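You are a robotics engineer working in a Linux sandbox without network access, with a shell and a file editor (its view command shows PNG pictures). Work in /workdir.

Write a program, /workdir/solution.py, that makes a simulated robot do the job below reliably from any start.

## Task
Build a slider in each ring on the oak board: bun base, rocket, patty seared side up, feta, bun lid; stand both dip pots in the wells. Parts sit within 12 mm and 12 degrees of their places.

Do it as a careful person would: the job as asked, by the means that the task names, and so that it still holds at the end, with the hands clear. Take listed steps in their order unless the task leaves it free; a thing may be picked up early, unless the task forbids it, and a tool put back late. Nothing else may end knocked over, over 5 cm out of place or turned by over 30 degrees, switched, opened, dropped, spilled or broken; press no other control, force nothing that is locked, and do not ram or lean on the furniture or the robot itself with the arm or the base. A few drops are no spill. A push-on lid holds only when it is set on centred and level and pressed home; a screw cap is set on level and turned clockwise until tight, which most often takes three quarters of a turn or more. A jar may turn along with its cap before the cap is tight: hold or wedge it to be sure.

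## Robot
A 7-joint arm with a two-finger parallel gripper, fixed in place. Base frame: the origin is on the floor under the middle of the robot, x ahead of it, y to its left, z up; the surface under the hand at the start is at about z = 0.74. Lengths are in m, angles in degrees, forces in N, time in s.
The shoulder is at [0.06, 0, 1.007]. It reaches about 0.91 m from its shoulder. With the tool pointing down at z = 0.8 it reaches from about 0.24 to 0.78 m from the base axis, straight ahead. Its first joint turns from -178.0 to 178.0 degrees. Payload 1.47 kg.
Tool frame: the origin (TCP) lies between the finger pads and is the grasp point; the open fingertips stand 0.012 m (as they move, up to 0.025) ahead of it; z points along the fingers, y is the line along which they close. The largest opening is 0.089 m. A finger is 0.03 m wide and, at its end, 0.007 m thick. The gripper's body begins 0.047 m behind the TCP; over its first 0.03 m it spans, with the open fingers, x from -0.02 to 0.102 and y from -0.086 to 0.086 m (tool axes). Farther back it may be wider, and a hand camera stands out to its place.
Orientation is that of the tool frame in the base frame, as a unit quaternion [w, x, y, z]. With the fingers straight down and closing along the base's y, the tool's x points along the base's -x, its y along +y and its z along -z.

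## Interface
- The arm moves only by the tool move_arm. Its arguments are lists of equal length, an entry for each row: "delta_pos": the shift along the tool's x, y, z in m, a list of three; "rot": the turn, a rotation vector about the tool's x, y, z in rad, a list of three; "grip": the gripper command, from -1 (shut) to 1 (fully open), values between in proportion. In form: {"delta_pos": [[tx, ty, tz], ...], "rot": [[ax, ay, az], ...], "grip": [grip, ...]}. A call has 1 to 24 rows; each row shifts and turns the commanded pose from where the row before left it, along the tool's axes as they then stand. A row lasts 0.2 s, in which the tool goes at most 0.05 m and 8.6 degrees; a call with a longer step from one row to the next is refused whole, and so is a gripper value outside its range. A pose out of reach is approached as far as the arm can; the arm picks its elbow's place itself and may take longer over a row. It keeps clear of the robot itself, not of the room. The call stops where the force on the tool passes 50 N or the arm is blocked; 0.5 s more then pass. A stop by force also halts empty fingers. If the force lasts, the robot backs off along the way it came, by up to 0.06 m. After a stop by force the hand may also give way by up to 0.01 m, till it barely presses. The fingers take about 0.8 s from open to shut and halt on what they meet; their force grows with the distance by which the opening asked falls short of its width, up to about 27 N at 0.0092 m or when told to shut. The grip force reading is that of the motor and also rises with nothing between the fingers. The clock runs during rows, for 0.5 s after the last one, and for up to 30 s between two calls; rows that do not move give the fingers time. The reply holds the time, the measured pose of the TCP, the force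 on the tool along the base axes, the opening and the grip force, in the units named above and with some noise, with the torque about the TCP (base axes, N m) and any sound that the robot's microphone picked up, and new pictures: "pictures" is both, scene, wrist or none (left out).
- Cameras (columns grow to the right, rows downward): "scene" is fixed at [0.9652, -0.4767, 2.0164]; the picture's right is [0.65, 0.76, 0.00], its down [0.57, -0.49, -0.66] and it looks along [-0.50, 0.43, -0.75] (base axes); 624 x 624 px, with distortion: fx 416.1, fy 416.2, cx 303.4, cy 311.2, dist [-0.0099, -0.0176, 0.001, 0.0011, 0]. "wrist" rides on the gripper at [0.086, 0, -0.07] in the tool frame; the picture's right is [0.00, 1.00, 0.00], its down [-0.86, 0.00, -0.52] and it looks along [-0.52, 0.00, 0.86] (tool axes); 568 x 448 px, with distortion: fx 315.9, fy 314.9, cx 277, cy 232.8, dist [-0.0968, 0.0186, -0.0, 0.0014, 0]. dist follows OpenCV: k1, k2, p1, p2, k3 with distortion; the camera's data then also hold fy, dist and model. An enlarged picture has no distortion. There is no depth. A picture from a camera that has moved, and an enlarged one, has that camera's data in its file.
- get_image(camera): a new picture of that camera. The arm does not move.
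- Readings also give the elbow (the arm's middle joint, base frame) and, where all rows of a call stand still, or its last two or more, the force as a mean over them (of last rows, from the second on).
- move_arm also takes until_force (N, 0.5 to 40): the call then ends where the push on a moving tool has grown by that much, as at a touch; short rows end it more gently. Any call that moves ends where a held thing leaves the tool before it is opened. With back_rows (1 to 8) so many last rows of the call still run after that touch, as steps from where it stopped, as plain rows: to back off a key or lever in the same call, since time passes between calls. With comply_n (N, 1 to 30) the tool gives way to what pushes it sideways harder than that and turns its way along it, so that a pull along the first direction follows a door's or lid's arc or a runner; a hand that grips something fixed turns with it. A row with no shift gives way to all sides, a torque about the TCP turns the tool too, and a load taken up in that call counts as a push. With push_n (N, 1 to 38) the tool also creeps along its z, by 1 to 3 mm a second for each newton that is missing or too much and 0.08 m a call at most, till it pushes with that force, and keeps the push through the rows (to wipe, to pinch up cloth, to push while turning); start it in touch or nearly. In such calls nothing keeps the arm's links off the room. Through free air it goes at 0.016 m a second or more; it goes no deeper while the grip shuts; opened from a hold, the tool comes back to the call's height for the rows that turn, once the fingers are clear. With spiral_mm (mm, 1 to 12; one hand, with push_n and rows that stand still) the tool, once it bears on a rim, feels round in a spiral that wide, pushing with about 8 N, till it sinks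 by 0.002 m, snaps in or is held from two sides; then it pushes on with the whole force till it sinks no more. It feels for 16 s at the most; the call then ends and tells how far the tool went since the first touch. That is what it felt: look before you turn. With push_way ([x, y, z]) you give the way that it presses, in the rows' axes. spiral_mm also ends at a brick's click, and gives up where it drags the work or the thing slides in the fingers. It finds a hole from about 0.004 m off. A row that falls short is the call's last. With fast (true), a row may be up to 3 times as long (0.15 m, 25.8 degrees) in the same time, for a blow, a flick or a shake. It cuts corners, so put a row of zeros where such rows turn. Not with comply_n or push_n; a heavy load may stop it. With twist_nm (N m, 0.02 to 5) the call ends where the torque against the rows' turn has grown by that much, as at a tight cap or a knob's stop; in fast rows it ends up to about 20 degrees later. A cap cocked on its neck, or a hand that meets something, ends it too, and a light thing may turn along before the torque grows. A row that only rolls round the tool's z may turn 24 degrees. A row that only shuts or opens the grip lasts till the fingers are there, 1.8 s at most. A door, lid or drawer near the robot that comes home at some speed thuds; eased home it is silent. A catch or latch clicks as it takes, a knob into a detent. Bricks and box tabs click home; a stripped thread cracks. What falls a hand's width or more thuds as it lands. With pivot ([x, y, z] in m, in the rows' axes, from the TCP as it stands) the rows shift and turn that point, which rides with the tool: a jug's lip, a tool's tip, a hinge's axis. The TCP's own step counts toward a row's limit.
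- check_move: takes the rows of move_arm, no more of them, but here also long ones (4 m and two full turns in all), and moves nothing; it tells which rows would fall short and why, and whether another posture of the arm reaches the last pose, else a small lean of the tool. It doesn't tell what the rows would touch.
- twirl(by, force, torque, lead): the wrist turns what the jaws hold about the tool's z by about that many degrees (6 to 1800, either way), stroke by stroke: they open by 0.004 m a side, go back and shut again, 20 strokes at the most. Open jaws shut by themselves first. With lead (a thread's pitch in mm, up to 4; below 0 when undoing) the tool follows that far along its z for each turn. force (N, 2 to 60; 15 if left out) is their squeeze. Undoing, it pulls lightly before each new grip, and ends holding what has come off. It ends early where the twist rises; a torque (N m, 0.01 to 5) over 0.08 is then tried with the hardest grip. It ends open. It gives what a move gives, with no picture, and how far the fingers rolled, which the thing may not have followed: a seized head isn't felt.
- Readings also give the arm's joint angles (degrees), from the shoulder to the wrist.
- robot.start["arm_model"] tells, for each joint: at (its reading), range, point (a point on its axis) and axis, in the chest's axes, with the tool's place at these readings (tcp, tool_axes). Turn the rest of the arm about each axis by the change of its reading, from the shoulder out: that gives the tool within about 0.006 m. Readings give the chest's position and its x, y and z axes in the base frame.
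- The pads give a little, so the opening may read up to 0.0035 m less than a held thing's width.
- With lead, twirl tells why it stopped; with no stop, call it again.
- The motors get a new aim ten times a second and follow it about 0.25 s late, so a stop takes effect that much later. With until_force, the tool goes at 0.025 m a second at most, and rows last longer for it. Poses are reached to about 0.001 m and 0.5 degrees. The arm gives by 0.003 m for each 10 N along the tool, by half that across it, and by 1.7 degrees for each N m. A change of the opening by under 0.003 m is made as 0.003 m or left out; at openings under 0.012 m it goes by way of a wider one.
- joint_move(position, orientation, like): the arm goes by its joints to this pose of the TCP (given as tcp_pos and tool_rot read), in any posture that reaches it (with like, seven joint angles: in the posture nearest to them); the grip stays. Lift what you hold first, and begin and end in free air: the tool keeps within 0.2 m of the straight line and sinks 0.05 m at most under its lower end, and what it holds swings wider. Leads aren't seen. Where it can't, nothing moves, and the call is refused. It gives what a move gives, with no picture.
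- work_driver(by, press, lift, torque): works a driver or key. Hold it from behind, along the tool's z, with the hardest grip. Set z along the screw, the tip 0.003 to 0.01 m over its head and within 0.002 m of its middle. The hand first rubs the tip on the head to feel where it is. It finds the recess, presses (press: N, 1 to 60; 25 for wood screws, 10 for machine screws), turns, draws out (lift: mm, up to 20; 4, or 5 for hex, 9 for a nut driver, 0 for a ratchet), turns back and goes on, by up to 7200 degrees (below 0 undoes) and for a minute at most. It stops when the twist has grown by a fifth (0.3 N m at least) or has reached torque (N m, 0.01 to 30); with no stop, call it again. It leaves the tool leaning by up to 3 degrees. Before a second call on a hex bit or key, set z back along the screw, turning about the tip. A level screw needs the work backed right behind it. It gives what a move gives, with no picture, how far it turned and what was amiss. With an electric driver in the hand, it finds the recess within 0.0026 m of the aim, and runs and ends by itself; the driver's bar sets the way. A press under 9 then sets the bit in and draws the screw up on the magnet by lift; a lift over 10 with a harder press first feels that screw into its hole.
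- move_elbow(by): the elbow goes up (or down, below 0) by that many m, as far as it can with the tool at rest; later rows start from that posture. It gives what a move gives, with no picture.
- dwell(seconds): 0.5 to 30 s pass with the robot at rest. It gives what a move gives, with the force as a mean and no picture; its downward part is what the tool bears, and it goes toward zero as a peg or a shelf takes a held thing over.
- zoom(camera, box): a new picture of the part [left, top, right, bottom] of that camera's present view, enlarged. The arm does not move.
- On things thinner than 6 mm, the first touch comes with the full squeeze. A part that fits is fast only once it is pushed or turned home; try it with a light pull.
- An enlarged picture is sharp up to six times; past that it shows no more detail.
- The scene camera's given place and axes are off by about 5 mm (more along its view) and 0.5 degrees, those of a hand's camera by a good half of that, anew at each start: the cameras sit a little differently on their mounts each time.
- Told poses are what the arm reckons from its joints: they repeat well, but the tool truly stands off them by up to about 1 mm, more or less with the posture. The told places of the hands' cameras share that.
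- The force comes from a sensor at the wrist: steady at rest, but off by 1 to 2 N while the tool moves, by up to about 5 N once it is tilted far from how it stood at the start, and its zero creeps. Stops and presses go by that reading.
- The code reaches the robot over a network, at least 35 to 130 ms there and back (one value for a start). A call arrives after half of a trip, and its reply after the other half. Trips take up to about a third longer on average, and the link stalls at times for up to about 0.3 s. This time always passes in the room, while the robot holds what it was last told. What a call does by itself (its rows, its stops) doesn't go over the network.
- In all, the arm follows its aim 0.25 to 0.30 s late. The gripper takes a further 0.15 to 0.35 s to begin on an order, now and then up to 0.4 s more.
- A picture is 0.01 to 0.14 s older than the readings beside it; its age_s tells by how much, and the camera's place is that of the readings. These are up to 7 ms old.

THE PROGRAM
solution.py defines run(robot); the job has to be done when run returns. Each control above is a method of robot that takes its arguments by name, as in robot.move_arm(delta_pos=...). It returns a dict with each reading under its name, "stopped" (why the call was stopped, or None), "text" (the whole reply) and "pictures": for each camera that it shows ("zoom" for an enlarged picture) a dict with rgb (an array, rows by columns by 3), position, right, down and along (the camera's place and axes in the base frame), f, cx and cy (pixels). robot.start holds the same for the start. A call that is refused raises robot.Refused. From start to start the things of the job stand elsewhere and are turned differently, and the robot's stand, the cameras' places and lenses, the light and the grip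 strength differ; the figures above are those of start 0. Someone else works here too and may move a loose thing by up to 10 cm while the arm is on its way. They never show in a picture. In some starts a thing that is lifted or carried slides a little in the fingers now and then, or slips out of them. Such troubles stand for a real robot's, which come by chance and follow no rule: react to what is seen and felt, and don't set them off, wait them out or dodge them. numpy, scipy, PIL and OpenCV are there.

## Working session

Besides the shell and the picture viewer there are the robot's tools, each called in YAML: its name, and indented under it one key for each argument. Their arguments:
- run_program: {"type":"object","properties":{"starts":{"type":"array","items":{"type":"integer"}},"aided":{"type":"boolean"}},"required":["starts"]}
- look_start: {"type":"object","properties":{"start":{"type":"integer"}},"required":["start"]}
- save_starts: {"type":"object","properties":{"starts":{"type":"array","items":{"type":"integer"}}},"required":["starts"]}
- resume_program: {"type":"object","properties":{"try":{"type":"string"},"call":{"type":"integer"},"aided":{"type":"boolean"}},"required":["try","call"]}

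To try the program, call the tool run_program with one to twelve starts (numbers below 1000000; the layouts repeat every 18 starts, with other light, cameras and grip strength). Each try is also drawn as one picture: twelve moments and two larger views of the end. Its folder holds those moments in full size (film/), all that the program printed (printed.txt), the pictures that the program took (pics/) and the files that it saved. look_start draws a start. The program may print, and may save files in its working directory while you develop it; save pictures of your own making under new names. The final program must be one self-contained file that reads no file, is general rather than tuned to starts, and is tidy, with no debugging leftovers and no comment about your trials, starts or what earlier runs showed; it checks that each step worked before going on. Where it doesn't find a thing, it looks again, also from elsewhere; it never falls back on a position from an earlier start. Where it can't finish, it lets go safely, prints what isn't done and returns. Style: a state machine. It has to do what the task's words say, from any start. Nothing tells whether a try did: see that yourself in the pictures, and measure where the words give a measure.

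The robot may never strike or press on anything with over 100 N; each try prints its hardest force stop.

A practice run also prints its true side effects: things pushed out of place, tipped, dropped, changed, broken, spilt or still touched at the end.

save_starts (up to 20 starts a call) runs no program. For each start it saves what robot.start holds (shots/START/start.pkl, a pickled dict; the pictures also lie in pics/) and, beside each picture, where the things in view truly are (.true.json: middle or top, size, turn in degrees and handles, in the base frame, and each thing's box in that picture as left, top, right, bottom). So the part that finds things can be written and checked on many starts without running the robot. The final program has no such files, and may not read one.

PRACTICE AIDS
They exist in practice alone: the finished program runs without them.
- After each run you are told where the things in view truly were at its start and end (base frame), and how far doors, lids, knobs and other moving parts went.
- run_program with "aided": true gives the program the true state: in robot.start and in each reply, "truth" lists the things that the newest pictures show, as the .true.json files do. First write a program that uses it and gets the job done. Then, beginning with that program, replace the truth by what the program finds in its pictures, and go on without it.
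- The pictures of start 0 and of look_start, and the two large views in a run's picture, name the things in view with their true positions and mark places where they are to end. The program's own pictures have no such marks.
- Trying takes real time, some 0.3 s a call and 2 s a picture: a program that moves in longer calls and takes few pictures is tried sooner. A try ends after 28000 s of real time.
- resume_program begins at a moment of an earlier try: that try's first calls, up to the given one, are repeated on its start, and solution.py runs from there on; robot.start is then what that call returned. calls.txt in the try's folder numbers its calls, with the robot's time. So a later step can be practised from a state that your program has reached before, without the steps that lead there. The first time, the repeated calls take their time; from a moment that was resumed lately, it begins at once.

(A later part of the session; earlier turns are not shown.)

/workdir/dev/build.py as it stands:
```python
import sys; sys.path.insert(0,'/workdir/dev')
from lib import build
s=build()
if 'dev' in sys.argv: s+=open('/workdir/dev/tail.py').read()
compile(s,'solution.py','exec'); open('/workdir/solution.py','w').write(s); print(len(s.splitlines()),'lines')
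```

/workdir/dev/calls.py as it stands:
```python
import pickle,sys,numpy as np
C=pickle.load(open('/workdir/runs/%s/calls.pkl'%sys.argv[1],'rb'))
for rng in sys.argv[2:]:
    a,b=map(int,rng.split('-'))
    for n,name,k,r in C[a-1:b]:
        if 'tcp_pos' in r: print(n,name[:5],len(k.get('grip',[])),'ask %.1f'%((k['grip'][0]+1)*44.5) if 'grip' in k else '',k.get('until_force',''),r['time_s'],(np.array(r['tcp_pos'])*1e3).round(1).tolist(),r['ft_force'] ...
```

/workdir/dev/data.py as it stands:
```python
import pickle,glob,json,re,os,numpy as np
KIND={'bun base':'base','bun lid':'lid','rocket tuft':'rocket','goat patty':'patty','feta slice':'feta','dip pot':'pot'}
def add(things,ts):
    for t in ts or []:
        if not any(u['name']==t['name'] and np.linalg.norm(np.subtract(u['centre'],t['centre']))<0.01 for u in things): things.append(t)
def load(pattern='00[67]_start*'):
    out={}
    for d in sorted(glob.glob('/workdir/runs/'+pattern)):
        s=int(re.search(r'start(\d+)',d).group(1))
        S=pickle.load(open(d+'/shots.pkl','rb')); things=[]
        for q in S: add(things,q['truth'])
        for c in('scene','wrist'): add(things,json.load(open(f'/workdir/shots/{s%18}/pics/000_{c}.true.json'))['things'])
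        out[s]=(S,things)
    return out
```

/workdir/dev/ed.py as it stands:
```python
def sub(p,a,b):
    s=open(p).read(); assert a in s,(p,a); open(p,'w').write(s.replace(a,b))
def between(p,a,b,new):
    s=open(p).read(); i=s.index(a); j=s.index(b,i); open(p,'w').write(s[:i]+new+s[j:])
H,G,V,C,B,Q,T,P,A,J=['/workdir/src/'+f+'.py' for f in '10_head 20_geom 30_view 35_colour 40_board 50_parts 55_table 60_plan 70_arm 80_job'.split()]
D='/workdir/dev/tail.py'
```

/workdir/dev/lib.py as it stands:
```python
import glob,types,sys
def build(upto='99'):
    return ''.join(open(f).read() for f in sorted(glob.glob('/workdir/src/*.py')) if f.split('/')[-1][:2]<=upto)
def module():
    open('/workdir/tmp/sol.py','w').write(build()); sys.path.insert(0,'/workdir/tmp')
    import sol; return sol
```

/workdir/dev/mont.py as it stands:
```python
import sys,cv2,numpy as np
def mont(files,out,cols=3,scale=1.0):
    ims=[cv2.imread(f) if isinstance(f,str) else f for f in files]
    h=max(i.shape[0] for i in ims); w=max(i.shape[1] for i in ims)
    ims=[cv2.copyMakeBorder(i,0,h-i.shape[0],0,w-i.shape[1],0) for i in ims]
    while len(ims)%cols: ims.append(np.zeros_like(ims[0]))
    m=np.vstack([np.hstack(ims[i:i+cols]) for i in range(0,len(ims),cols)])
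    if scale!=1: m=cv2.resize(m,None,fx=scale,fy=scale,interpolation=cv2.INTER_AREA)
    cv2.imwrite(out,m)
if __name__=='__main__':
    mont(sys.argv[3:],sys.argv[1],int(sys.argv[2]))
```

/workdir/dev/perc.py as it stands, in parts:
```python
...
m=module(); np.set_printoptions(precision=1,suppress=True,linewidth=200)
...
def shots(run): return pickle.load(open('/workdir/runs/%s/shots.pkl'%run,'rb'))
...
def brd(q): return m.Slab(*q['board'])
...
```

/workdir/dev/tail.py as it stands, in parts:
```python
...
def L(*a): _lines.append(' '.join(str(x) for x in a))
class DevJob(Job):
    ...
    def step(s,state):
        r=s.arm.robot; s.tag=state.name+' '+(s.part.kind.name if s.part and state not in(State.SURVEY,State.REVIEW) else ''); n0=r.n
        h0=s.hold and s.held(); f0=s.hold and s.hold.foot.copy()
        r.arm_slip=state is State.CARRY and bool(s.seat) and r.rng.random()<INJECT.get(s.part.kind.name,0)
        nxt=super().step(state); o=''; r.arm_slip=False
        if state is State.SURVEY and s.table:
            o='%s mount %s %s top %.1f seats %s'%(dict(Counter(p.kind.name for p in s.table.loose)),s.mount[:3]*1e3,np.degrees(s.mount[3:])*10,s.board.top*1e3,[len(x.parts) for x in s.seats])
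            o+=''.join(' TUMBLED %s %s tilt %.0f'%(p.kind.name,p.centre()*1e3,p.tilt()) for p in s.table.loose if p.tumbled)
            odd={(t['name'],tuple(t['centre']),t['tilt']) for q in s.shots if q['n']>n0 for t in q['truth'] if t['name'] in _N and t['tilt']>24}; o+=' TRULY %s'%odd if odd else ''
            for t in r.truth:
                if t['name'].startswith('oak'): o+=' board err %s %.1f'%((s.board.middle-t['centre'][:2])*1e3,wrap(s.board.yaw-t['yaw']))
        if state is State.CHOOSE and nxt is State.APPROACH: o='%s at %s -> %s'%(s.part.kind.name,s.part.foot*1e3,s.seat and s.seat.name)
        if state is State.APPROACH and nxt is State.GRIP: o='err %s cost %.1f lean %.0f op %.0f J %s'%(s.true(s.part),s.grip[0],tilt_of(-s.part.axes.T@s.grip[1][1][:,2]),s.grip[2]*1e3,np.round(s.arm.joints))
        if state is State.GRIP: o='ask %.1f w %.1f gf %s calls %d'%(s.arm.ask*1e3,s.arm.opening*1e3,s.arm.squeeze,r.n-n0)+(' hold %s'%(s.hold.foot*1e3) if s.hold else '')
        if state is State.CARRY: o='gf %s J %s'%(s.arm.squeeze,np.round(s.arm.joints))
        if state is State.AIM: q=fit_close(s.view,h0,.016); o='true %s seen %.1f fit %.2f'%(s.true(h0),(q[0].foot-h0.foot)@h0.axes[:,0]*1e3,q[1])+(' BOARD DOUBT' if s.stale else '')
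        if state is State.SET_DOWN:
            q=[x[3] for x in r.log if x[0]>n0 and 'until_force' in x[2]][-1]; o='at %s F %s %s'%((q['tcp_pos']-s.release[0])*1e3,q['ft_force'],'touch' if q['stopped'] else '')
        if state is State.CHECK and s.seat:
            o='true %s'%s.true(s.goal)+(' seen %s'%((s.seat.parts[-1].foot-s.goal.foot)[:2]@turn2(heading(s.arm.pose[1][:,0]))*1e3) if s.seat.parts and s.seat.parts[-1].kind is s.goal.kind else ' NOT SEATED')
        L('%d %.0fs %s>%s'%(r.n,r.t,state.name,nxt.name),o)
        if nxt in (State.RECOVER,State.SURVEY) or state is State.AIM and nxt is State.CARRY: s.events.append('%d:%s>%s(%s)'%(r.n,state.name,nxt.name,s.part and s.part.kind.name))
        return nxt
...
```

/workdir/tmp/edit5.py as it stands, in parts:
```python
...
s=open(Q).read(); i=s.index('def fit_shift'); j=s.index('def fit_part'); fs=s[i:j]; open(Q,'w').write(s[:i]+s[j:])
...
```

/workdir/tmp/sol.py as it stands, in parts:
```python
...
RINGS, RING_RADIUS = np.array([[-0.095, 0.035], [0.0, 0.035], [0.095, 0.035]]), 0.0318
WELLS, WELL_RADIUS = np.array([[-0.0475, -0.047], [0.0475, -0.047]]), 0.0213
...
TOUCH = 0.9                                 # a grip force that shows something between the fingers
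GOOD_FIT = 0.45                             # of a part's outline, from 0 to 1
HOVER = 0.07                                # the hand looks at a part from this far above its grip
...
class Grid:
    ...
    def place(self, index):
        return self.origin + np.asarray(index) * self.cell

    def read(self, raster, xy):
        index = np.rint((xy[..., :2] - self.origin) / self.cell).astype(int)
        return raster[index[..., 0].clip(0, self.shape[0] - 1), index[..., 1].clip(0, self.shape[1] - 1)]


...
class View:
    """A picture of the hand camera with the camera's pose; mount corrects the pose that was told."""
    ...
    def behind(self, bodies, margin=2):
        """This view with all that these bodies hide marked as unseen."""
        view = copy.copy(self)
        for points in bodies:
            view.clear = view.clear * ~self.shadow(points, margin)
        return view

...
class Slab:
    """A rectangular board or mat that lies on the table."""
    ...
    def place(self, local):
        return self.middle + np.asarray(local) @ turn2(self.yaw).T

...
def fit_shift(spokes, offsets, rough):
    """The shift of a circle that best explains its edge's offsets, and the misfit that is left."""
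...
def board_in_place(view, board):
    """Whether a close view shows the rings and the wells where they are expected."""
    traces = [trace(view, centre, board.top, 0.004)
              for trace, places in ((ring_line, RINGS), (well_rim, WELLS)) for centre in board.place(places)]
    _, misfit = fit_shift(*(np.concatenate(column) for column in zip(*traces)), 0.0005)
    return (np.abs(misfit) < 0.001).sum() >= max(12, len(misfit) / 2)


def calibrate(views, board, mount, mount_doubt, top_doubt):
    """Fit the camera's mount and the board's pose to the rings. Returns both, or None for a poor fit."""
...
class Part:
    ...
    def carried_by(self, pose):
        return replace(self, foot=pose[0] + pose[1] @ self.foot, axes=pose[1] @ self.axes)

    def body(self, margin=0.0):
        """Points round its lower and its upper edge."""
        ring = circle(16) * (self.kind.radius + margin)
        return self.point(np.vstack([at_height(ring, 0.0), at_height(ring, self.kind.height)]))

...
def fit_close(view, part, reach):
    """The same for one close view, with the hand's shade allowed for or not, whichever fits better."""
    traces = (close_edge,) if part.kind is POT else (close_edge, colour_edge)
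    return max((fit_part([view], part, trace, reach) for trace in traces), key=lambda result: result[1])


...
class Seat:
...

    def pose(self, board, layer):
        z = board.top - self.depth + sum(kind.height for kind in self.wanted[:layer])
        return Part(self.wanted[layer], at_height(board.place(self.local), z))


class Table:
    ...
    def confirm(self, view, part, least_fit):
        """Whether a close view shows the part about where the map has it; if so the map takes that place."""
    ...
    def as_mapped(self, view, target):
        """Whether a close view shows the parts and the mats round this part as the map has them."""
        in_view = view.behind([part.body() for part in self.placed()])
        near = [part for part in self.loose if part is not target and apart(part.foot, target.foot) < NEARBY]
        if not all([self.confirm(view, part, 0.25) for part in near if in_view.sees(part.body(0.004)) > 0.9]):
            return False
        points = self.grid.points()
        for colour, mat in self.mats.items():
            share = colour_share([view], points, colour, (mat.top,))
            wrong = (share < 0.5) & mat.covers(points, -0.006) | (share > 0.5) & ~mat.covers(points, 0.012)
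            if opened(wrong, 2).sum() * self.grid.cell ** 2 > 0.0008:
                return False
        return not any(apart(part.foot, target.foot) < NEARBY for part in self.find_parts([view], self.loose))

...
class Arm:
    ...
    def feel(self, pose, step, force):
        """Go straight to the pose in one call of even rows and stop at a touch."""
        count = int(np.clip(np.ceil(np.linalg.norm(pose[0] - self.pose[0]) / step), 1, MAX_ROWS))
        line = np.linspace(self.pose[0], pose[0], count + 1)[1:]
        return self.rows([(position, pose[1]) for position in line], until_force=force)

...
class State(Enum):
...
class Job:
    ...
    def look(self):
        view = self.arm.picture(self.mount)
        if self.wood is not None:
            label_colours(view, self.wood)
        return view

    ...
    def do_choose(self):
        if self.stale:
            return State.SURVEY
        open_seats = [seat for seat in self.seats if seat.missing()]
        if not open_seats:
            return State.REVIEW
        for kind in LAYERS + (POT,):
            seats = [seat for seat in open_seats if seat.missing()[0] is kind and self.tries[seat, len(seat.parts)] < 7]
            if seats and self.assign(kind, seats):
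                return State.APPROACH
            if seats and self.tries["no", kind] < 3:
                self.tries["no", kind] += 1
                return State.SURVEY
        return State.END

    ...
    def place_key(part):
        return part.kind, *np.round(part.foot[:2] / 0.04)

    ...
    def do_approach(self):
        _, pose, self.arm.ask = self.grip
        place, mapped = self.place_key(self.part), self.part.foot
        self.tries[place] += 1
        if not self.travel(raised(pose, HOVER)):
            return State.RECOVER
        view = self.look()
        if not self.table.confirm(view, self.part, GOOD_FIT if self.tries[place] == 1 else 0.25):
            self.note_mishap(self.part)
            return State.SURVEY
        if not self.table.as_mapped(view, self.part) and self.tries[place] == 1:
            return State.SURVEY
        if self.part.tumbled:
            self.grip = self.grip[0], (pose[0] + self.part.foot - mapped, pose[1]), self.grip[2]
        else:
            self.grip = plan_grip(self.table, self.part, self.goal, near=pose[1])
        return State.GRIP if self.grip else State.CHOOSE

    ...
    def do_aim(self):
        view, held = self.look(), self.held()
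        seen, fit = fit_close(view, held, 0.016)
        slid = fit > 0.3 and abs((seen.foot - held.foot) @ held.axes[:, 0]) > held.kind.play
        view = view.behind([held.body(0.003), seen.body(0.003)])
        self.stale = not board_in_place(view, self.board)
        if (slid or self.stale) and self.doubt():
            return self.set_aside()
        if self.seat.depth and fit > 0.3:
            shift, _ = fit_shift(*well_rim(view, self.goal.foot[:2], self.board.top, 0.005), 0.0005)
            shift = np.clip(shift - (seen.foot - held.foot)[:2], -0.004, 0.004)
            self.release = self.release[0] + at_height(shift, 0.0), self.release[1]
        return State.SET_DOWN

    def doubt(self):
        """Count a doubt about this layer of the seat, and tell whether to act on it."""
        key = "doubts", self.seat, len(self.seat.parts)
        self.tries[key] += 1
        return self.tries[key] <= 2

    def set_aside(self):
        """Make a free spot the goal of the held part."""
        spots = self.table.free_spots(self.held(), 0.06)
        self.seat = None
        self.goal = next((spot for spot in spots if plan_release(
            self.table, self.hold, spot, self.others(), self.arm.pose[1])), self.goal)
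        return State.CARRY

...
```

View /workdir/tmp/m1.png

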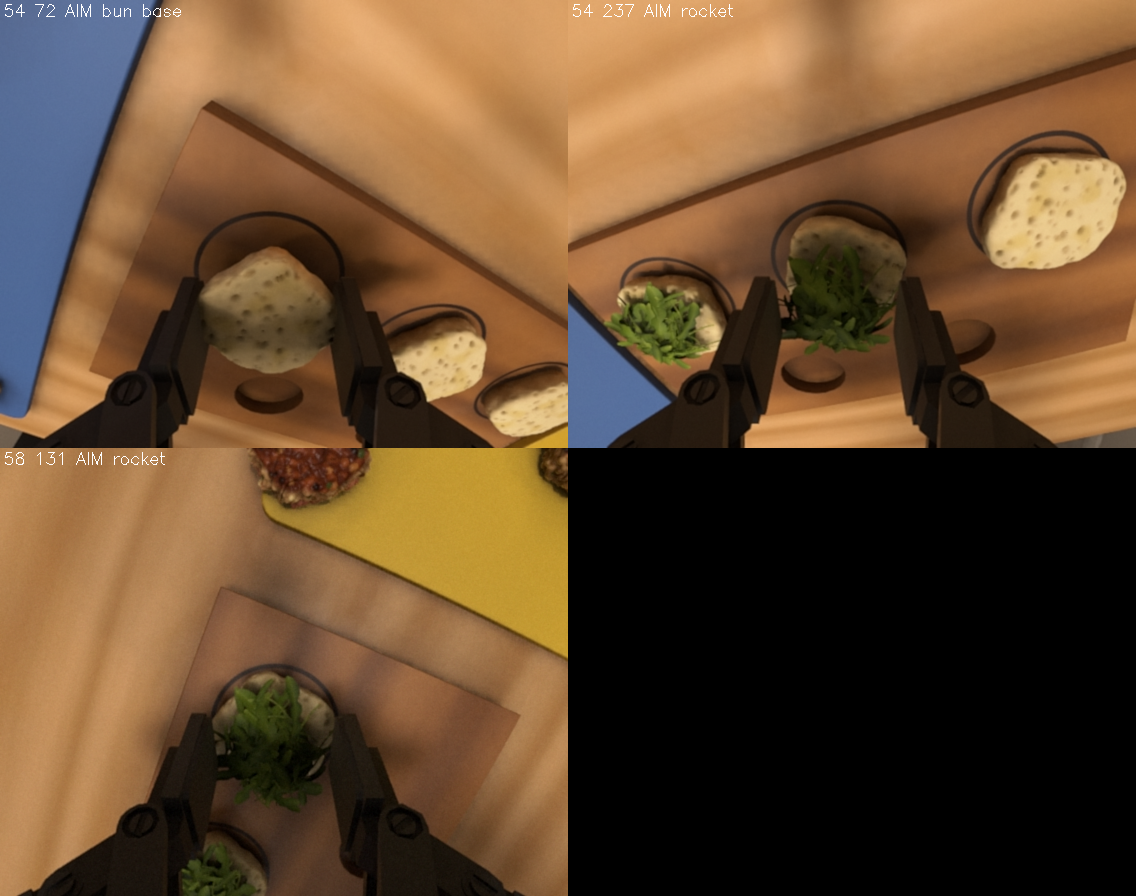

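```bash
cd /workdir; cat > tmp/b2.py <<'E'
import sys,glob; sys.path.insert(0,'/workdir/dev')
from perc import *
KN={k.name:k for k in m.LAYERS+(m.POT,)}
rng=np.random.default_rng(0)
def stats(v,B):
    tr=[t(v,c,B.top,.004) for t,pl in ((m.ring_line,m.RINGS),(m.well_rim,m.WELLS)) for c in B.place(pl)]
    sh,mis=m.fit_shift(*(np.concatenate(c) for c in zip(*tr)),.0005)
    k=np.cumsum([0]+[len(t[1]) for t in tr])
    own=np.concatenate([m.fit_shift(*t,.0005)[1] for t in tr])
    return dict(mis=mis,k=k,own=own,tr=tr)
T,F=[],[]
for d in sorted(glob.glob('/workdir/runs/035*'))+sorted(glob.glob('/workdir/runs/027*')):
    S=shots(d.split('/')[-1])
    for i,q in enumerate(S):
        if q['tag'].startswith('AIM') or q['tag'].startswith('CHECK') and q['seat'] is not None:
            v=m.View(q['pic'],(q['p'],q['R']),q['width'],q['mount']); B=brd(q)
            if q['hold']:
                h=m.Part(KN[q['hold'][0]],q['hold'][1],q['hold'][2]).carried_by((q['p'],q['R'])); v=v.behind([h.body(.003)])
            T.append((d[-7:],q['n'],stats(v,B)))
            for _ in range(4):
                a=rng.uniform(0,6.28); r=rng.uniform(.01,.1)
                F.append((r,stats(v,m.Slab(B.middle+r*np.array([np.cos(a),np.sin(a)]),B.yaw+rng.uniform(-5,5),B.top))))
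            if d[-2:]=='54' and q['n']==72:
                for t in T[-1][2]['tr']: print(np.round(np.degrees(np.arctan2(t[0][:,1],t[0][:,0]))),t[1]*1e3)
pickle.dump((T,F),open('tmp/b2.pkl','wb'))
for key in ('mis','own'):
  for tol in (.0005,.001,.0015,.002):
    for n0,fr in ((12,.5),(8,.5),(8,.6),(8,.4),(6,.7)):
        ok=lambda s:(np.abs(s[key])<tol).sum()>=max(n0,fr*len(s[key]))
        print(key,tol,n0,fr,'false alarms %d/%d'%(sum(not ok(s[-1]) for s in T),len(T)),'missed %d/%d'%(sum(ok(s[-1]) for s in F),len(F)))
E
python3 tmp/b2.py
```

```text
[  0.   7.  15.  23.  30.  38.  45.  53.  60.  68.  75. -22. -15.  -8.] [-0.2 -0.2 -0.2 -0.2 -0.2 -0.2  0.   0.   0.   0.   0.  -0.2 -0.2 -0.2]
[  0.   7.  15.  23.  30.  38.  45.  53.  60.  68. -45. -38. -30. -22. -15.  -8.] [ 0.   0.   0.   0.   0.3  0.3  0.3  0.3  0.3  0.5  0.  -0.5 -0.5 -0.2 -0.2 -0.2]
[ 23.  30.  38.  45.  53.  60.  68.  75.  82.  90. -90. -83.] [ 0.   0.3  0.3  0.3  0.5  0.5  0.5  0.5  0.8  0.8  1.3 -3.7]
[  82.   90.   98.  105.  112.  120.  128.  135.  142.  150.  158.  165.  172.  180. -172. -165. -158. -150. -142. -135. -128. -120. -112. -105.  -98.  -90.  -83.  -75.  -68.  -60.  -53.  -45.  -38.
  -30.  -22.  -15.] [ 0.8  0.5  0.  -0.2 -0.5 -0.7 -1.  -1.2 -1.5 -2.  -2.  -2.5 -2.2 -2.5 -3.  -3.  -2.7 -3.  -2.7 -3.  -3.  -2.7 -3.  -2.7 -2.5 -2.2 -1.7 -1.5 -1.  -0.7 -0.7 -0.2  0.   0.5  0.5  1. ]
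[] []
mis 0.0005 12 0.5 false alarms 75/242 missed 2/968
mis 0.0005 8 0.5 false alarms 75/242 missed 3/968
mis 0.0005 8 0.6 false alarms 125/242 missed 1/968
mis 0.0005 8 0.4 false alarms 48/242 missed 14/968
mis 0.0005 6 0.7 false alarms 183/242 missed 2/968
mis 0.001 12 0.5 false alarms 4/242 missed 22/968
mis 0.001 8 0.5 false alarms 3/242 missed 45/968
mis 0.001 8 0.6 false alarms 11/242 missed 14/968
mis 0.001 8 0.4 false alarms 1/242 missed 143/968
mis 0.001 6 0.7 false alarms 34/242 missed 4/968
mis 0.0015 12 0.5 false alarms 1/242 missed 179/968
mis 0.0015 8 0.5 false alarms 0/242 missed 234/968
mis 0.0015 8 0.6 false alarms 0/242 missed 62/968
mis 0.0015 8 0.4 false alarms 0/242 missed 545/968
mis 0.0015 6 0.7 false alarms 1/242 missed 24/968
mis 0.002 12 0.5 false alarms 1/242 missed 566/968
mis 0.002 8 0.5 false alarms 0/242 missed 647/968
mis 0.002 8 0.6 false alarms 0/242 missed 290/968
mis 0.002 8 0.4 false alarms 0/242 missed 782/968
mis 0.002 6 0.7 false alarms 1/242 missed 89/968
own 0.0005 12 0.5 false alarms 6/242 missed 7/968
own 0.0005 8 0.5 false alarms 5/242 missed 13/968
own 0.0005 8 0.6 false alarms 37/242 missed 4/968
own 0.0005 8 0.4 false alarms 0/242 missed 76/968
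own 0.0005 6 0.7 false alarms 95/242 missed 2/968
own 0.001 12 0.5 false alarms 1/242 missed 108/968
own 0.001 8 0.5 false alarms 0/242 missed 153/968
own 0.001 8 0.6 false alarms 0/242 missed 37/968
own 0.001 8 0.4 false alarms 0/242 missed 420/968
own 0.001 6 0.7 false alarms 6/242 missed 16/968
own 0.0015 12 0.5 false alarms 1/242 missed 415/968
own 0.0015 8 0.5 false alarms 0/242 missed 492/968
own 0.0015 8 0.6 false alarms 0/242 missed 192/968
own 0.0015 8 0.4 false alarms 0/242 missed 745/968
own 0.0015 6 0.7 false alarms 2/242 missed 45/968
own 0.002 12 0.5 false alarms 1/242 missed 714/968
own 0.002 8 0.5 false alarms 0/242 missed 790/968
own 0.002 8 0.6 false alarms 0/242 missed 548/968
own 0.002 8 0.4 false alarms 0/242 missed 810/968
own 0.002 6 0.7 false alarms 0/242 missed 214/968
```

```bash
cd /workdir; cat > tmp/b3.py <<'E'
import sys,glob; sys.path.insert(0,'/workdir/dev')
from perc import *
T,F=pickle.load(open('tmp/b2.pkl','rb'))
def grp(s,idx,fit):
    sp,of=(np.concatenate(c) for c in zip(*[s['tr'][i] for i in idx]))
    return m.fit_shift(sp,of,.0005)[1] if fit else of
for fit in (0,1):
  for tol in (.0007,.001,.0015):
    for n0,fr in ((6,.5),(8,.5),(6,.6),(8,.6),(12,.5)):
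      for name,groups in (('rings',[(0,1,2)]),('either',[(0,1,2),(3,4)]),('rings/all',[(0,1,2),(0,1,2,3,4)])):
        def ok(s):
            for g in groups:
                x=grp(s,g,fit)
                if (np.abs(x)<tol).sum()>=max(n0,fr*len(x)): return True
            return False
        fa=sum(not ok(s[-1]) for s in T); ms=sum(ok(s[-1]) for s in F)
        if fa<=3 and ms<60: print(fit,tol,n0,fr,name,'false alarms',fa,'missed',ms)
E
python3 tmp/b3.py
```

```text
0 0.0007 6 0.5 rings false alarms 2 missed 0
0 0.0007 6 0.5 either false alarms 2 missed 1
0 0.0007 6 0.5 rings/all false alarms 2 missed 0
0 0.0007 8 0.5 rings false alarms 2 missed 0
0 0.0007 8 0.5 either false alarms 2 missed 0
0 0.0007 8 0.5 rings/all false alarms 2 missed 0
0 0.0007 12 0.5 rings false alarms 2 missed 0
0 0.0007 12 0.5 either false alarms 2 missed 0
0 0.0007 12 0.5 rings/all false alarms 2 missed 0
0 0.001 6 0.5 rings false alarms 0 missed 7
0 0.001 6 0.5 either false alarms 0 missed 16
0 0.001 6 0.5 rings/all false alarms 0 missed 12
0 0.001 8 0.5 rings false alarms 0 missed 6
0 0.001 8 0.5 either false alarms 0 missed 10
0 0.001 8 0.5 rings/all false alarms 0 missed 9
0 0.001 6 0.6 rings false alarms 0 missed 1
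0 0.001 6 0.6 either false alarms 0 missed 7
0 0.001 6 0.6 rings/all false alarms 0 missed 4
0 0.001 8 0.6 rings false alarms 0 missed 1
0 0.001 8 0.6 either false alarms 0 missed 4
0 0.001 8 0.6 rings/all false alarms 0 missed 3
0 0.001 12 0.5 rings false alarms 1 missed 3
0 0.001 12 0.5 either false alarms 1 missed 4
0 0.001 12 0.5 rings/all false alarms 1 missed 4
0 0.0015 6 0.6 rings false alarms 0 missed 40
0 0.0015 6 0.6 rings/all false alarms 0 missed 48
0 0.0015 8 0.6 rings false alarms 0 missed 33
0 0.0015 8 0.6 either false alarms 0 missed 46
0 0.0015 8 0.6 rings/all false alarms 0 missed 39
1 0.0007 6 0.5 rings false alarms 0 missed 19
1 0.0007 6 0.5 either false alarms 0 missed 56
1 0.0007 6 0.5 rings/all false alarms 0 missed 28
1 0.0007 8 0.5 rings false alarms 0 missed 10
1 0.0007 8 0.5 either false alarms 0 missed 28
1 0.0007 8 0.5 rings/all false alarms 0 missed 17
1 0.0007 6 0.6 either false alarms 2 missed 20
1 0.0007 6 0.6 rings/all false alarms 3 missed 9
1 0.0007 8 0.6 either false alarms 2 missed 12
1 0.0007 8 0.6 rings/all false alarms 3 missed 5
1 0.0007 12 0.5 rings false alarms 1 missed 4
1 0.0007 12 0.5 either false alarms 1 missed 10
1 0.0007 12 0.5 rings/all false alarms 1 missed 6
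1 0.001 8 0.5 rings false alarms 0 missed 39
1 0.001 6 0.6 rings false alarms 0 missed 18
1 0.001 6 0.6 either false alarms 0 missed 57
1 0.001 6 0.6 rings/all false alarms 0 missed 29
1 0.001 8 0.6 rings false alarms 0 missed 12
1 0.001 8 0.6 either false alarms 0 missed 38
1 0.001 8 0.6 rings/all false alarms 0 missed 20
1 0.001 12 0.5 rings false alarms 1 missed 15
1 0.001 12 0.5 either false alarms 1 missed 28
1 0.001 12 0.5 rings/all false alarms 1 missed 28
```

```bash
cd /workdir; python3 - <<'E'
import sys; sys.path.insert(0,'/workdir/dev')
from ed import *
between(B,'def board_in_place(','def calibrate(','''def board_in_place(view, board):
    """Whether a close view shows the rings, or else the rings and the wells together, where they are expected."""
    rings, wells = ([trace(view, centre, board.top, 0.004) for centre in board.place(places)]
                    for trace, places in ((ring_line, RINGS), (well_rim, WELLS)))
    misfits = [fit_shift(*map(np.concatenate, zip(*traces)), 0.0005)[1] for traces in (rings, rings + wells)]
    return any((np.abs(misfit) < 0.0008).sum() >= max(8, len(misfit) / 2) for misfit in misfits)


''')
E
grep -n -A8 "^231 " runs/035_start56/log.txt | cut -c1-150;grep -A3 "^266 " runs/035_start56/log.txt | cut -c1-100; python3 dev/calls.py 035_start56 233-236 | cut -c1-200; grep "CHOOSE>APPROACH bun lid" runs/035_start56/log.txt; grep -A3 "^139 \|^196 " runs/035_start54/log.txt | cut -c1-100; python3 dev/calls.py 035_start54 141-164 | grep -v dwell | cut -c1-150
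```

```text
85:231 436s CHECK>CHOOSE true [ 0.1 -0.2 -0.3] tilt 0/0 seen [-0.4 -0.3]
86:231 436s CHOOSE>APPROACH bun lid at [499.9 298.8 747.8] -> ring 3
87-233 440s APPROACH>GRIP err [2.4 0.2 0.2] tilt 0/0 cost 0.0 lean 0 op 78 J [ 44.  20. -11. 112.   5.  48.  -3.]
88-235 444s GRIP>RECOVER ask 78.0 w 78.4 gf 0.0 calls 2
89-236 445s RECOVER>SURVEY 
90-266 483s SURVEY>CHOOSE {'bun lid': 3, 'dip pot': 2} mount [-1.2  0.9 -1. ] [ 2.  -0.8  0.1] top 757.8 seats [4, 4, 4, 0, 0] board err [-0.9 -0.5] 0
91-266 483s CHOOSE>APPROACH bun lid at [580.8 339.6 747.8] -> ring 3
92-268 492s APPROACH>GRIP err [ 2.2 -0.3  0.2] tilt 0/0 cost 0.0 lean 0 op 78 J [28. 37.  6. 86. -4. 57.  2.]
93-275 503s GRIP>CARRY ask 47.5 w 48.4 gf 2.0 calls 7 hold [-0.6  0.  25.1]
94-277 512s CARRY>AIM gf 1.7 J [  4.  21.  -7. 108.   3.  51. -22.]
266 483s SURVEY>CHOOSE {'bun lid': 3, 'dip pot': 2} mount [-1.2  0.9 -1. ] [ 2.  -0.8  0.1] top 757.
266 483s CHOOSE>APPROACH bun lid at [580.8 339.6 747.8] -> ring 3
268 492s APPROACH>GRIP err [ 2.2 -0.3  0.2] tilt 0/0 cost 0.0 lean 0 op 78 J [28. 37.  6. 86. -4. 57
275 503s GRIP>CARRY ask 47.5 w 48.4 gf 2.0 calls 7 hold [-0.6  0.  25.1]
277 512s CARRY>AIM gf 1.7 J [  4.  21.  -7. 108.   3.  51. -22.]
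234 move_ 4 ask 78.0  442.4 [500.3, 298.7, 805.1] [0.5, 0.5, -0.8] w 0.0784 0.1  
235 move_ 8 ask 78.0 3.5 444.5 [500.4, 297.6, 782.3] [0.1, 0.1, -0.8] w 0.0784 0.0 stopped in row 8: the force on the tool chang 
236 move_ 1 ask 78.0  445.3 [500.6, 297.6, 782.5] [0.4, 0.2, -0.7] w 0.0784 0.1  
231 436s CHOOSE>APPROACH bun lid at [499.9 298.8 747.8] -> ring 3
266 483s CHOOSE>APPROACH bun lid at [580.8 339.6 747.8] -> ring 3
282 520s CHOOSE>APPROACH bun lid at [414.  296.7 747.8] -> ring 2
297 549s CHOOSE>APPROACH bun lid at [487.5 360.1 747.8] -> ring 1
139 242s SURVEY>CHOOSE {'bun lid': 3, 'feta': 3, 'patty': 3, 'dip pot': 2, 'bun base': 1, 'rocket': 
139 242s CHOOSE>APPROACH bun base at [559.7 249.8 747.8] -> ring 1
141 253s APPROACH>GRIP err [-2.6  1.8  0.2] tilt 0/0 cost 0.0 lean 0 op 78 J [ 18.  25.  10. 105.  -
164 280s GRIP>RECOVER ask 51.0 w 50.8 gf 0.0 calls 23
165 282s RECOVER>SURVEY 
196 319s SURVEY>CHOOSE {'patty': 3, 'feta': 3, 'bun lid': 3, 'bun base': 1, 'dip pot': 2, 'rocket': 
196 319s CHOOSE>APPROACH bun base at [574.9 331.5 747.8] -> ring 1
198 334s APPROACH>GRIP err [-2.8  0.3  0.2] tilt 0/0 cost 0.2 lean 0 op 78 J [ 18.  36.  19.  89. -1
205 344s GRIP>CARRY ask 48.0 w 48.8 gf 1.3 calls 7 hold [ 0.6  0.  26. ]
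206 348s CARRY>AIM gf 1.4 J [ -2.  26.  16. 114. -10.  42.  27.]
142 move_ 5 ask 78.0  255.1 [561.7, 251.1, 799.8] [0.1, -0.2, -0.2] w 0.078 0.0  
143 move_ 7 ask 78.0 3.5 257.1 [561.0, 250.4, 773.2] [0.2, -0.2, 0.2] w 0.078 0.0  
144 move_ 1 ask 78.0  257.9 [561.0, 250.5, 773.4] [0.2, -0.5, 0.0] w 0.078 0.1  
145 move_ 1 ask 48.0  259.3 [561.0, 250.4, 773.3] [-0.1, -0.5, 0.2] w 0.048 0.0  
148 move_ 1 ask 55.0  262.4 [561.0, 250.4, 773.3] [0.5, -0.4, 0.2] w 0.0552 0.0  
149 move_ 1 ask 47.0  263.6 [561.0, 250.4, 773.4] [0.3, -0.3, 0.1] w 0.0468 0.1  
152 move_ 1 ask 54.0  267.0 [561.0, 250.4, 773.4] [0.3, -0.7, 0.2] w 0.054 0.1  
153 move_ 1 ask 46.0  268.2 [561.0, 250.4, 773.4] [0.4, -0.4, 0.1] w 0.046 0.0  
156 move_ 1 ask 53.0  271.5 [561.0, 250.4, 773.3] [0.5, -0.7, 0.1] w 0.0532 0.0  
157 move_ 1 ask 45.0  272.7 [561.0, 250.4, 773.4] [0.3, -0.2, 0.0] w 0.0448 0.2  
160 move_ 1 ask 52.0  276.0 [561.0, 250.4, 773.4] [0.5, -0.5, 0.3] w 0.052 0.1  
161 move_ 1 ask 44.0  277.2 [561.0, 250.4, 773.4] [0.4, -0.5, 0.2] w 0.044 0.0  
164 move_ 1 ask 51.0  280.4 [561.0, 250.4, 773.4] [0.4, -0.2, 0.2] w 0.0508 0.0  
```

```bash
cd /workdir; python3 - <<'E'
import pickle,glob,re
c=pickle.load(open('runs/035_start56/calls.pkl','rb'))
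for n,name,k,r in c:
    if n==235: print(r['stopped'])
import collections
F=collections.defaultdict(list)
for d in sorted(glob.glob('runs/035*')):
    for n,name,k,r in pickle.load(open(d+'/calls.pkl','rb')):
        if k.get('until_force') and r.get('stopped'):
            mm=re.search(r'changed by ([\d.]+)',r['stopped']); F[k['until_force']].append(mm and float(mm.group(1)))
for k,v in F.items(): print(k,len(v),sorted(x for x in v if x)[-12:])
E
```

```text
stopped in row 8: the force on the tool changed by as much as was asked; the commanded pose now lies on the row's line, as far along as the tool got
2.5 6 []
2.0 97 []
4.0 13 []
3.5 1 []
```

```bash
cd /workdir; python3 - <<'E'
import sys; sys.path.insert(0,'/workdir/dev')
from ed import *
sub(J,'''            return State.RECOVER
        if not self.arm.feel(pose, 0.004, 3.5):''','''            return State.RECOVER
        if not self.table.confirm(self.look(), replace(self.part), POOR_FIT) and self.doubt(self.place_key(self.part)):
            return State.RECOVER
        if not self.arm.feel(pose, 0.002, 3.5):''')
between(J,'    def doubt(self):','    def set_aside','''    def doubt(self, subject):
        """Count a doubt about this subject, and tell whether to act on it."""
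        self.tries["doubts", subject] += 1
        return self.tries["doubts", subject] <= 2

''')
s=open(J).read().replace('self.doubt():','self.doubt(self.seat.next_layer()):').replace('GOOD_FIT if self.tries[place] == 1 else 0.25','GOOD_FIT if self.tries[place] == 1 else POOR_FIT').replace('fit > 0.3','fit > POOR_FIT'); open(J,'w').write(s)
sub(T,'''    def pose(self, board, layer):''','''    def next_layer(self):
        return self, len(self.parts)

    def pose(self, board, layer):''')
sub(T,'self.confirm(view, part, 0.25)','self.confirm(view, part, POOR_FIT)')
sub(H,'GOOD_FIT = 0.45                             # of','GOOD_FIT, POOR_FIT = 0.45, 0.27             # of')
sub(J,'self.tries[seat, len(seat.parts)] < 7','self.tries[seat.next_layer()] < 7')
sub(D,"        if state is State.GRIP: o=","        if state is State.GRIP and s.shots[-1]['n']>n0 and not s.part.tumbled: q=fit_close(s.view,s.part,.016); L('  over: fit %.2f'%q[1],(q[0].foot-s.part.foot)*1e3)\n        if state is State.GRIP: o=")
E
grep -n "doubt\|POOR_FIT" src/*.py | grep -v "in_doubt\|_doubt\|doubted"; python3 dev/build.py dev
```

```text
src/10_head.py:49:GOOD_FIT, POOR_FIT = 0.45, 0.27             # of a part's outline, from 0 to 1
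src/55_table.py:121:        """Look in all poses for parts of this kind that are lacking or in doubt, best near these places."""
src/55_table.py:170:        if not all([self.confirm(view, part, POOR_FIT) for part in near if in_view.sees(part.body(0.004)) > 0.9]):
src/80_job.py:250:        if not self.table.confirm(view, self.part, GOOD_FIT if self.tries[place] == 1 else POOR_FIT):
src/80_job.py:266:        if not self.table.confirm(self.look(), replace(self.part), POOR_FIT) and self.doubt(self.place_key(self.part)):
src/80_job.py:297:        slid = fit > POOR_FIT and abs((seen.foot - held.foot) @ held.axes[:, 0]) > held.kind.play
src/80_job.py:300:        if (slid or self.stale) and self.doubt(self.seat.next_layer()):
src/80_job.py:302:        if self.seat.depth and fit > POOR_FIT:
src/80_job.py:308:    def doubt(self, subject):
src/80_job.py:309:        """Count a doubt about this subject, and tell whether to act on it."""
src/80_job.py:310:        self.tries["doubts", subject] += 1
src/80_job.py:311:        return self.tries["doubts", subject] <= 2
src/80_job.py:337:            if self.seat and self.doubt(self.seat.next_layer()):
src/80_job.py:339:        elif self.seat and self.arm.pose[0][2] > self.release[0][2] + 0.010 and self.doubt(self.seat.next_layer()):
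1627 lines
```

run_program:
  starts: [60,61,62,63,64,65]
  aided: true

```text
start 60: the program ran to its end; ended at 865 s after 488 calls; force stops 0; side effects: none; picture: runs/036_start60/film.png
truly, at the start (base frame, m): oak tasting board middle [0.441, 0.019, 0.749], turned -85.0 degrees; bun base middle [0.24, 0.304, 0.756], turned 9.0 degrees; bun base middle [0.259, 0.461, 0.748], turned -116.0 degrees; bun base middle [0.43, 0.351, 0.756], turned -174.0 degrees; rocket tuft middle [0.534, -0.211, 0.753], turned 45.0 degrees; goat patty middle [0.307, -0.261, 0.757], turned -38.0 degrees; goat patty middle [0.402, -0.31, 0.757], turned -163.0 degrees; goat patty middle [0.667, -0.183, 0.749], turned -16.0 degrees; bun lid middle [0.326, 0.367, 0.759], turned -2.0 degrees; bun lid middle [0.343, 0.28, 0.759], turned 173.0 degrees; bun lid middle [0.433, 0.264, 0.759], turned -94.0 degrees; dip pot middle [0.611, 0.35, 0.758], turned -67.0 degrees; dip pot middle [0.506, 0.286, 0.766], turned -10.0 degrees; bun board middle [0.388, 0.306, 0.744], turned -88.0 degrees
truly, at the end (base frame, m): oak tasting board middle [0.441, 0.019, 0.749], turned -85.0 degrees; bun base middle [0.477, 0.02, 0.766], turned -22.0 degrees; bun base middle [0.468, 0.114, 0.766], turned -146.0 degrees; bun base middle [0.484, -0.073, 0.766], turned 151.0 degrees; rocket tuft middle [0.484, -0.072, 0.779], turned 115.0 degrees; rocket tuft middle [0.467, 0.114, 0.779], turned -104.0 degrees; rocket tuft middle [0.481, 0.02, 0.779], turned 39.0 degrees; goat patty middle [0.484, -0.073, 0.793], turned -162.0 degrees; goat patty middle [0.467, 0.115, 0.793], turned -3.0 degrees; bun lid middle [0.468, 0.116, 0.823], turned -20.0 degrees; bun lid middle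 [0.478, 0.021, 0.823], turned 152.0 degrees; bun lid middle [0.485, -0.073, 0.823], turned -121.0 degrees; dip pot middle [0.39, 0.063, 0.767], turned -80.0 degrees; dip pot middle [0.399, -0.034, 0.767], turned -29.0 degrees
All three sliders and both pots are in place.
t 865 calls 488 ['115:CHOOSE>SURVEY(rocket)', '242:GRIP>RECOVER(patty)', '243:RECOVER>SURVEY(patty)', '300:GRIP>RECOVER(feta)', '305:CHOOSE>SURVEY(feta)']

start 61: the program ran to its end; ended at 730 s after 396 calls; force stops 0; side effects: slider patty broken; picture: runs/036_start61/film.png
truly, at the start (base frame, m): oak tasting board middle [0.559, -0.111, 0.749], turned -16.0 degrees; bun base middle [0.372, 0.219, 0.756], turned 4.0 degrees; bun base middle [0.358, 0.363, 0.748], turned 47.0 degrees; bun base middle [0.526, 0.258, 0.756], turned 74.0 degrees; rocket tuft middle [0.351, -0.298, 0.749], turned -179.0 degrees; rocket tuft middle [0.435, -0.326, 0.753], turned -176.0 degrees; rocket tuft middle [0.608, -0.399, 0.753], turned 50.0 degrees; goat patty middle [0.357, -0.374, 0.754], turned 62.0 degrees; goat patty middle [0.455, -0.421, 0.757], turned 80.0 degrees; goat patty middle [0.77, -0.33, 0.749], turned 170.0 degrees; feta slice middle [0.38, -0.467, 0.753], turned 75.0 degrees; feta slice middle [0.502, -0.497, 0.753], turned -103.0 degrees; feta slice middle [0.647, -0.499, 0.75], turned 179.0 degrees; bun lid middle [0.368, 0.147, 0.759], turned 170.0 degrees; bun lid middle [0.454, 0.147, 0.759], turned -143.0 degrees; bun lid middle [0.54, 0.147, 0.759], turned -96.0 degrees
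truly, at the end (base frame, m): oak tasting board middle [0.559, -0.111, 0.749], turned -16.0 degrees; bun base middle [0.568, -0.077, 0.766], turned -32.0 degrees; bun base middle [0.477, -0.051, 0.766], turned 9.0 degrees; bun base middle [0.661, -0.101, 0.766], turned 56.0 degrees; rocket tuft middle [0.568, -0.075, 0.779], turned -162.0 degrees; rocket tuft middle [0.661, -0.101, 0.779], turned -164.0 degrees; rocket tuft middle [0.478, -0.05, 0.779], turned 58.0 degrees; goat patty middle [0.66, -0.101, 0.793], turned 98.0 degrees; goat patty middle [0.478, -0.051, 0.793], turned 128.0 degrees; bun lid middle [0.479, -0.05, 0.823], turned 157.0 degrees; bun lid middle [0.569, -0.075, 0.823], turned -153.0 degrees; bun lid middle [0.662, -0.101, 0.823], turned -101.0 degrees; dip pot middle [0.5, -0.142, 0.767], turned -98.0 degrees; dip pot middle [0.593, -0.168, 0.767], turned -82.0 degrees; bun board middle [0.497, 0.19, 0.744], turned -90.0 degrees
All three sliders and both pots are in place.
t 730 calls 396 ['221:GRIP>RECOVER(feta)', '222:RECOVER>SURVEY(feta)']

start 62: the program ran to its end; ended at 716 s after 377 calls; force stops 0; side effects: none; picture: runs/036_start62/film.png
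truly, at the start (base frame, m): oak tasting board middle [0.498, -0.023, 0.749], turned -90.0 degrees; bun base middle [0.318, 0.284, 0.756], turned 90.0 degrees; bun base middle [0.404, 0.284, 0.756], turned 137.0 degrees; bun base middle [0.49, 0.284, 0.756], turned -176.0 degrees; rocket tuft middle [0.318, -0.206, 0.745], turned -138.0 degrees; rocket tuft middle [0.49, -0.267, 0.753], turned -148.0 degrees; rocket tuft middle [0.713, -0.204, 0.745], turned 167.0 degrees; goat patty middle [0.295, -0.307, 0.753], turned -45.0 degrees; goat patty middle [0.444, -0.368, 0.757], turned -163.0 degrees; goat patty middle [0.652, -0.358, 0.749], turned -121.0 degrees; feta slice middle [0.444, -0.455, 0.753], turned -103.0 degrees; feta slice middle [0.568, -0.452, 0.753], turned 37.0 degrees; bun lid middle [0.318, 0.197, 0.759], turned 170.0 degrees; bun lid middle [0.461, 0.196, 0.759], turned -123.0 degrees; bun lid middle [0.395, 0.408, 0.751], turned 15.0 degrees; dip pot middle [0.649, 0.318, 0.758], turned 124.0 degrees
truly, at the end (base frame, m): oak tasting board middle [0.498, -0.023, 0.749], turned -90.0 degrees; bun base middle [0.532, 0.07, 0.766], turned 83.0 degrees; bun base middle [0.534, -0.12, 0.766], turned 157.0 degrees; goat patty middle [0.533, 0.07, 0.793], turned -131.0 degrees; goat patty middle [0.534, -0.12, 0.793], turned -114.0 degrees; bun lid middle [0.535, -0.023, 0.823], turned 151.0 degrees; bun lid middle [0.535, -0.119, 0.823], turned -143.0 degrees; bun lid middle [0.533, 0.071, 0.823], turned -7.0 degrees; dip pot middle [0.451, 0.024, 0.767], turned 119.0 degrees; dip pot middle [0.452, -0.07, 0.767], turned -43.0 degrees
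All three sliders and both pots are in place.
t 716 calls 377 ['65:GRIP>RECOVER(bun base)', '66:RECOVER>SURVEY(bun base)']

start 63: the program ran to its end; ended at 737 s after 395 calls; force stops 0; side effects: none; picture: runs/036_start63/film.png
truly, at the start (base frame, m): oak tasting board middle [0.597, -0.088, 0.749], turned -161.0 degrees; bun base middle [0.392, 0.258, 0.756], turned 42.0 degrees; bun base middle [0.504, 0.234, 0.756], turned 137.0 degrees; bun base middle [0.523, 0.331, 0.748], turned 31.0 degrees; rocket tuft middle [0.479, -0.275, 0.752], turned 11.0 degrees; rocket tuft middle [0.388, -0.265, 0.745], turned -156.0 degrees; rocket tuft middle [0.638, -0.323, 0.753], turned -176.0 degrees; goat patty middle [0.695, -0.45, 0.754], turned 168.0 degrees; goat patty middle [0.515, -0.415, 0.757], turned -172.0 degrees; goat patty middle [0.733, -0.331, 0.749], turned -173.0 degrees; feta slice middle [0.388, -0.436, 0.745], turned -168.0 degrees; feta slice middle [0.552, -0.497, 0.753], turned -103.0 degrees; feta slice middle [0.556, -0.334, 0.753], turned 12.0 degrees; bun lid middle [0.418, 0.147, 0.759], turned 170.0 degrees; bun lid middle [0.504, 0.147, 0.759], turned -143.0 degrees; bun lid middle [0.59, 0.147, 0.759], turned -96.0 degrees
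truly, at the end (base frame, m): oak tasting board middle [0.597, -0.088, 0.749], turned -161.0 degrees; bun base middle [0.699, -0.089, 0.766], turned 21.0 degrees; bun base middle [0.518, -0.152, 0.766], turned 109.0 degrees; bun base middle [0.609, -0.122, 0.766], turned 2.0 degrees; rocket tuft middle [0.699, -0.09, 0.779], turned 70.0 degrees; rocket tuft middle [0.608, -0.121, 0.779], turned -149.0 degrees; rocket tuft middle [0.518, -0.152, 0.779], turned -175.0 degrees; goat patty middle [0.609, -0.121, 0.793], turned 112.0 degrees; goat patty middle [0.698, -0.089, 0.793], turned -160.0 degrees; goat patty middle [0.52, -0.151, 0.793], turned 154.0 degrees; bun lid middle [0.61, -0.121, 0.823], turned 155.0 degrees; bun lid middle [0.52, -0.152, 0.823], turned -163.0 degrees; bun lid middle [0.697, -0.091, 0.823], turned 177.0 degrees; dip pot middle [0.627, -0.029, 0.767], turned -56.0 degrees; dip pot middle [0.537, -0.058, 0.767], turned -177.0 degrees; bun board middle [0.547, 0.19, 0.744], turned -90.0 degrees
All three sliders and both pots are in place.
t 737 calls 395 ['259:CARRY>RECOVER(bun lid)', '262:RECOVER>SURVEY(bun lid)']

start 64: the program ran to its end; ended at 740 s after 404 calls; force stops 0; side effects: none; picture: runs/036_start64/film.png
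truly, at the start (base frame, m): oak tasting board middle [0.495, 0.111, 0.749], turned -19.0 degrees; bun base middle [0.281, 0.451, 0.756], turned -13.0 degrees; bun base middle [0.413, 0.521, 0.748], turned -126.0 degrees; bun base middle [0.49, 0.434, 0.756], turned -176.0 degrees; rocket tuft middle [0.297, -0.06, 0.745], turned 7.0 degrees; rocket tuft middle [0.491, -0.09, 0.753], turned -115.0 degrees; rocket tuft middle [0.585, -0.111, 0.752], turned -153.0 degrees; goat patty middle [0.351, -0.194, 0.757], turned 173.0 degrees; goat patty middle [0.54, -0.303, 0.757], turned 1.0 degrees; goat patty middle [0.538, -0.21, 0.757], turned -116.0 degrees; feta slice middle [0.283, -0.206, 0.745], turned -176.0 degrees; feta slice middle [0.293, -0.306, 0.745], turned 86.0 degrees; feta slice middle [0.651, -0.248, 0.745], turned -102.0 degrees; bun lid middle [0.318, 0.347, 0.759], turned 170.0 degrees; bun lid middle [0.404, 0.347, 0.759], turned -143.0 degrees; bun lid middle [0.49, 0.347, 0.759], turned -96.0 degrees
truly, at the end (base frame, m): oak tasting board middle [0.495, 0.111, 0.749], turned -19.0 degrees; bun base middle [0.505, 0.145, 0.766], turned -7.0 degrees; bun base middle [0.414, 0.174, 0.766], turned -149.0 degrees; bun base middle [0.595, 0.114, 0.766], turned 169.0 degrees; rocket tuft middle [0.597, 0.115, 0.779], turned 12.0 degrees; rocket tuft middle [0.414, 0.175, 0.779], turned -99.0 degrees; rocket tuft middle [0.504, 0.145, 0.779], turned -158.0 degrees; goat patty middle [0.596, 0.115, 0.793], turned -162.0 degrees; goat patty middle [0.506, 0.144, 0.793], turned 31.0 degrees; goat patty middle [0.417, 0.175, 0.793], turned -87.0 degrees; bun lid middle [0.416, 0.175, 0.823], turned 163.0 degrees; bun lid middle [0.506, 0.145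, 0.823], turned -152.0 degrees; bun lid middle [0.596, 0.115, 0.823], turned -103.0 degrees; dip pot middle [0.524, 0.051, 0.767], turned 16.0 degrees; dip pot middle [0.434, 0.081, 0.767], turned 175.0 degrees
All three sliders and both pots are in place.
t 740 calls 404 ['74:GRIP>RECOVER(bun base)', '79:CHOOSE>SURVEY(bun base)']

start 65: the program ran to its end; ended at 655 s after 350 calls; force stops 0; side effects: none; picture: runs/036_start65/film.png
truly, at the start (base frame, m): oak tasting board middle [0.503, 0.064, 0.749], turned -88.0 degrees; bun base middle [0.325, 0.488, 0.748], turned -95.0 degrees; bun base middle [0.421, 0.508, 0.748], turned -34.0 degrees; bun base middle [0.458, 0.392, 0.756], turned 85.0 degrees; rocket tuft middle [0.445, -0.145, 0.753], turned 28.0 degrees; rocket tuft middle [0.296, -0.114, 0.745], turned -71.0 degrees; rocket tuft middle [0.64, -0.116, 0.745], turned -99.0 degrees; goat patty middle [0.369, -0.327, 0.757], turned -3.0 degrees; goat patty middle [0.456, -0.235, 0.757], turned -164.0 degrees; goat patty middle [0.597, -0.235, 0.754], turned -16.0 degrees; feta slice middle [0.28, -0.352, 0.745], turned -135.0 degrees; feta slice middle [0.271, -0.245, 0.745], turned 35.0 degrees; feta slice middle [0.538, -0.347, 0.753], turned -56.0 degrees; bun lid middle [0.316, 0.372, 0.759], turned 87.0 degrees; bun lid middle [0.404, 0.297, 0.759], turned -143.0 degrees; bun lid middle [0.49, 0.297, 0.759], turned -96.0 degrees
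truly, at the end (base frame, m): oak tasting board middle [0.503, 0.064, 0.749], turned -88.0 degrees; bun base middle [0.534, 0.159, 0.766], turned -119.0 degrees; bun base middle [0.538, 0.064, 0.766], turned -60.0 degrees; bun base middle [0.542, -0.03, 0.766], turned 60.0 degrees; rocket tuft middle [0.535, 0.16, 0.779], turned 26.0 degrees; goat patty middle [0.541, -0.03, 0.793], turned 21.0 degrees; goat patty middle [0.533, 0.159, 0.793], turned -136.0 degrees; goat patty middle [0.537, 0.065, 0.793], turned -18.0 degrees; bun lid middle [0.535, 0.161, 0.823], turned 71.0 degrees; bun lid middle [0.538, 0.066, 0.823], turned -156.0 degrees; bun lid middle [0.541, -0.03, 0.823], turned -117.0 degrees; dip pot middle [0.454, 0.111, 0.767], turned 5.0 degrees; dip pot middle [0.457, 0.016, 0.767], turned 86.0 degrees
All three sliders and both pots are in place.
t 655 calls 350 []
```

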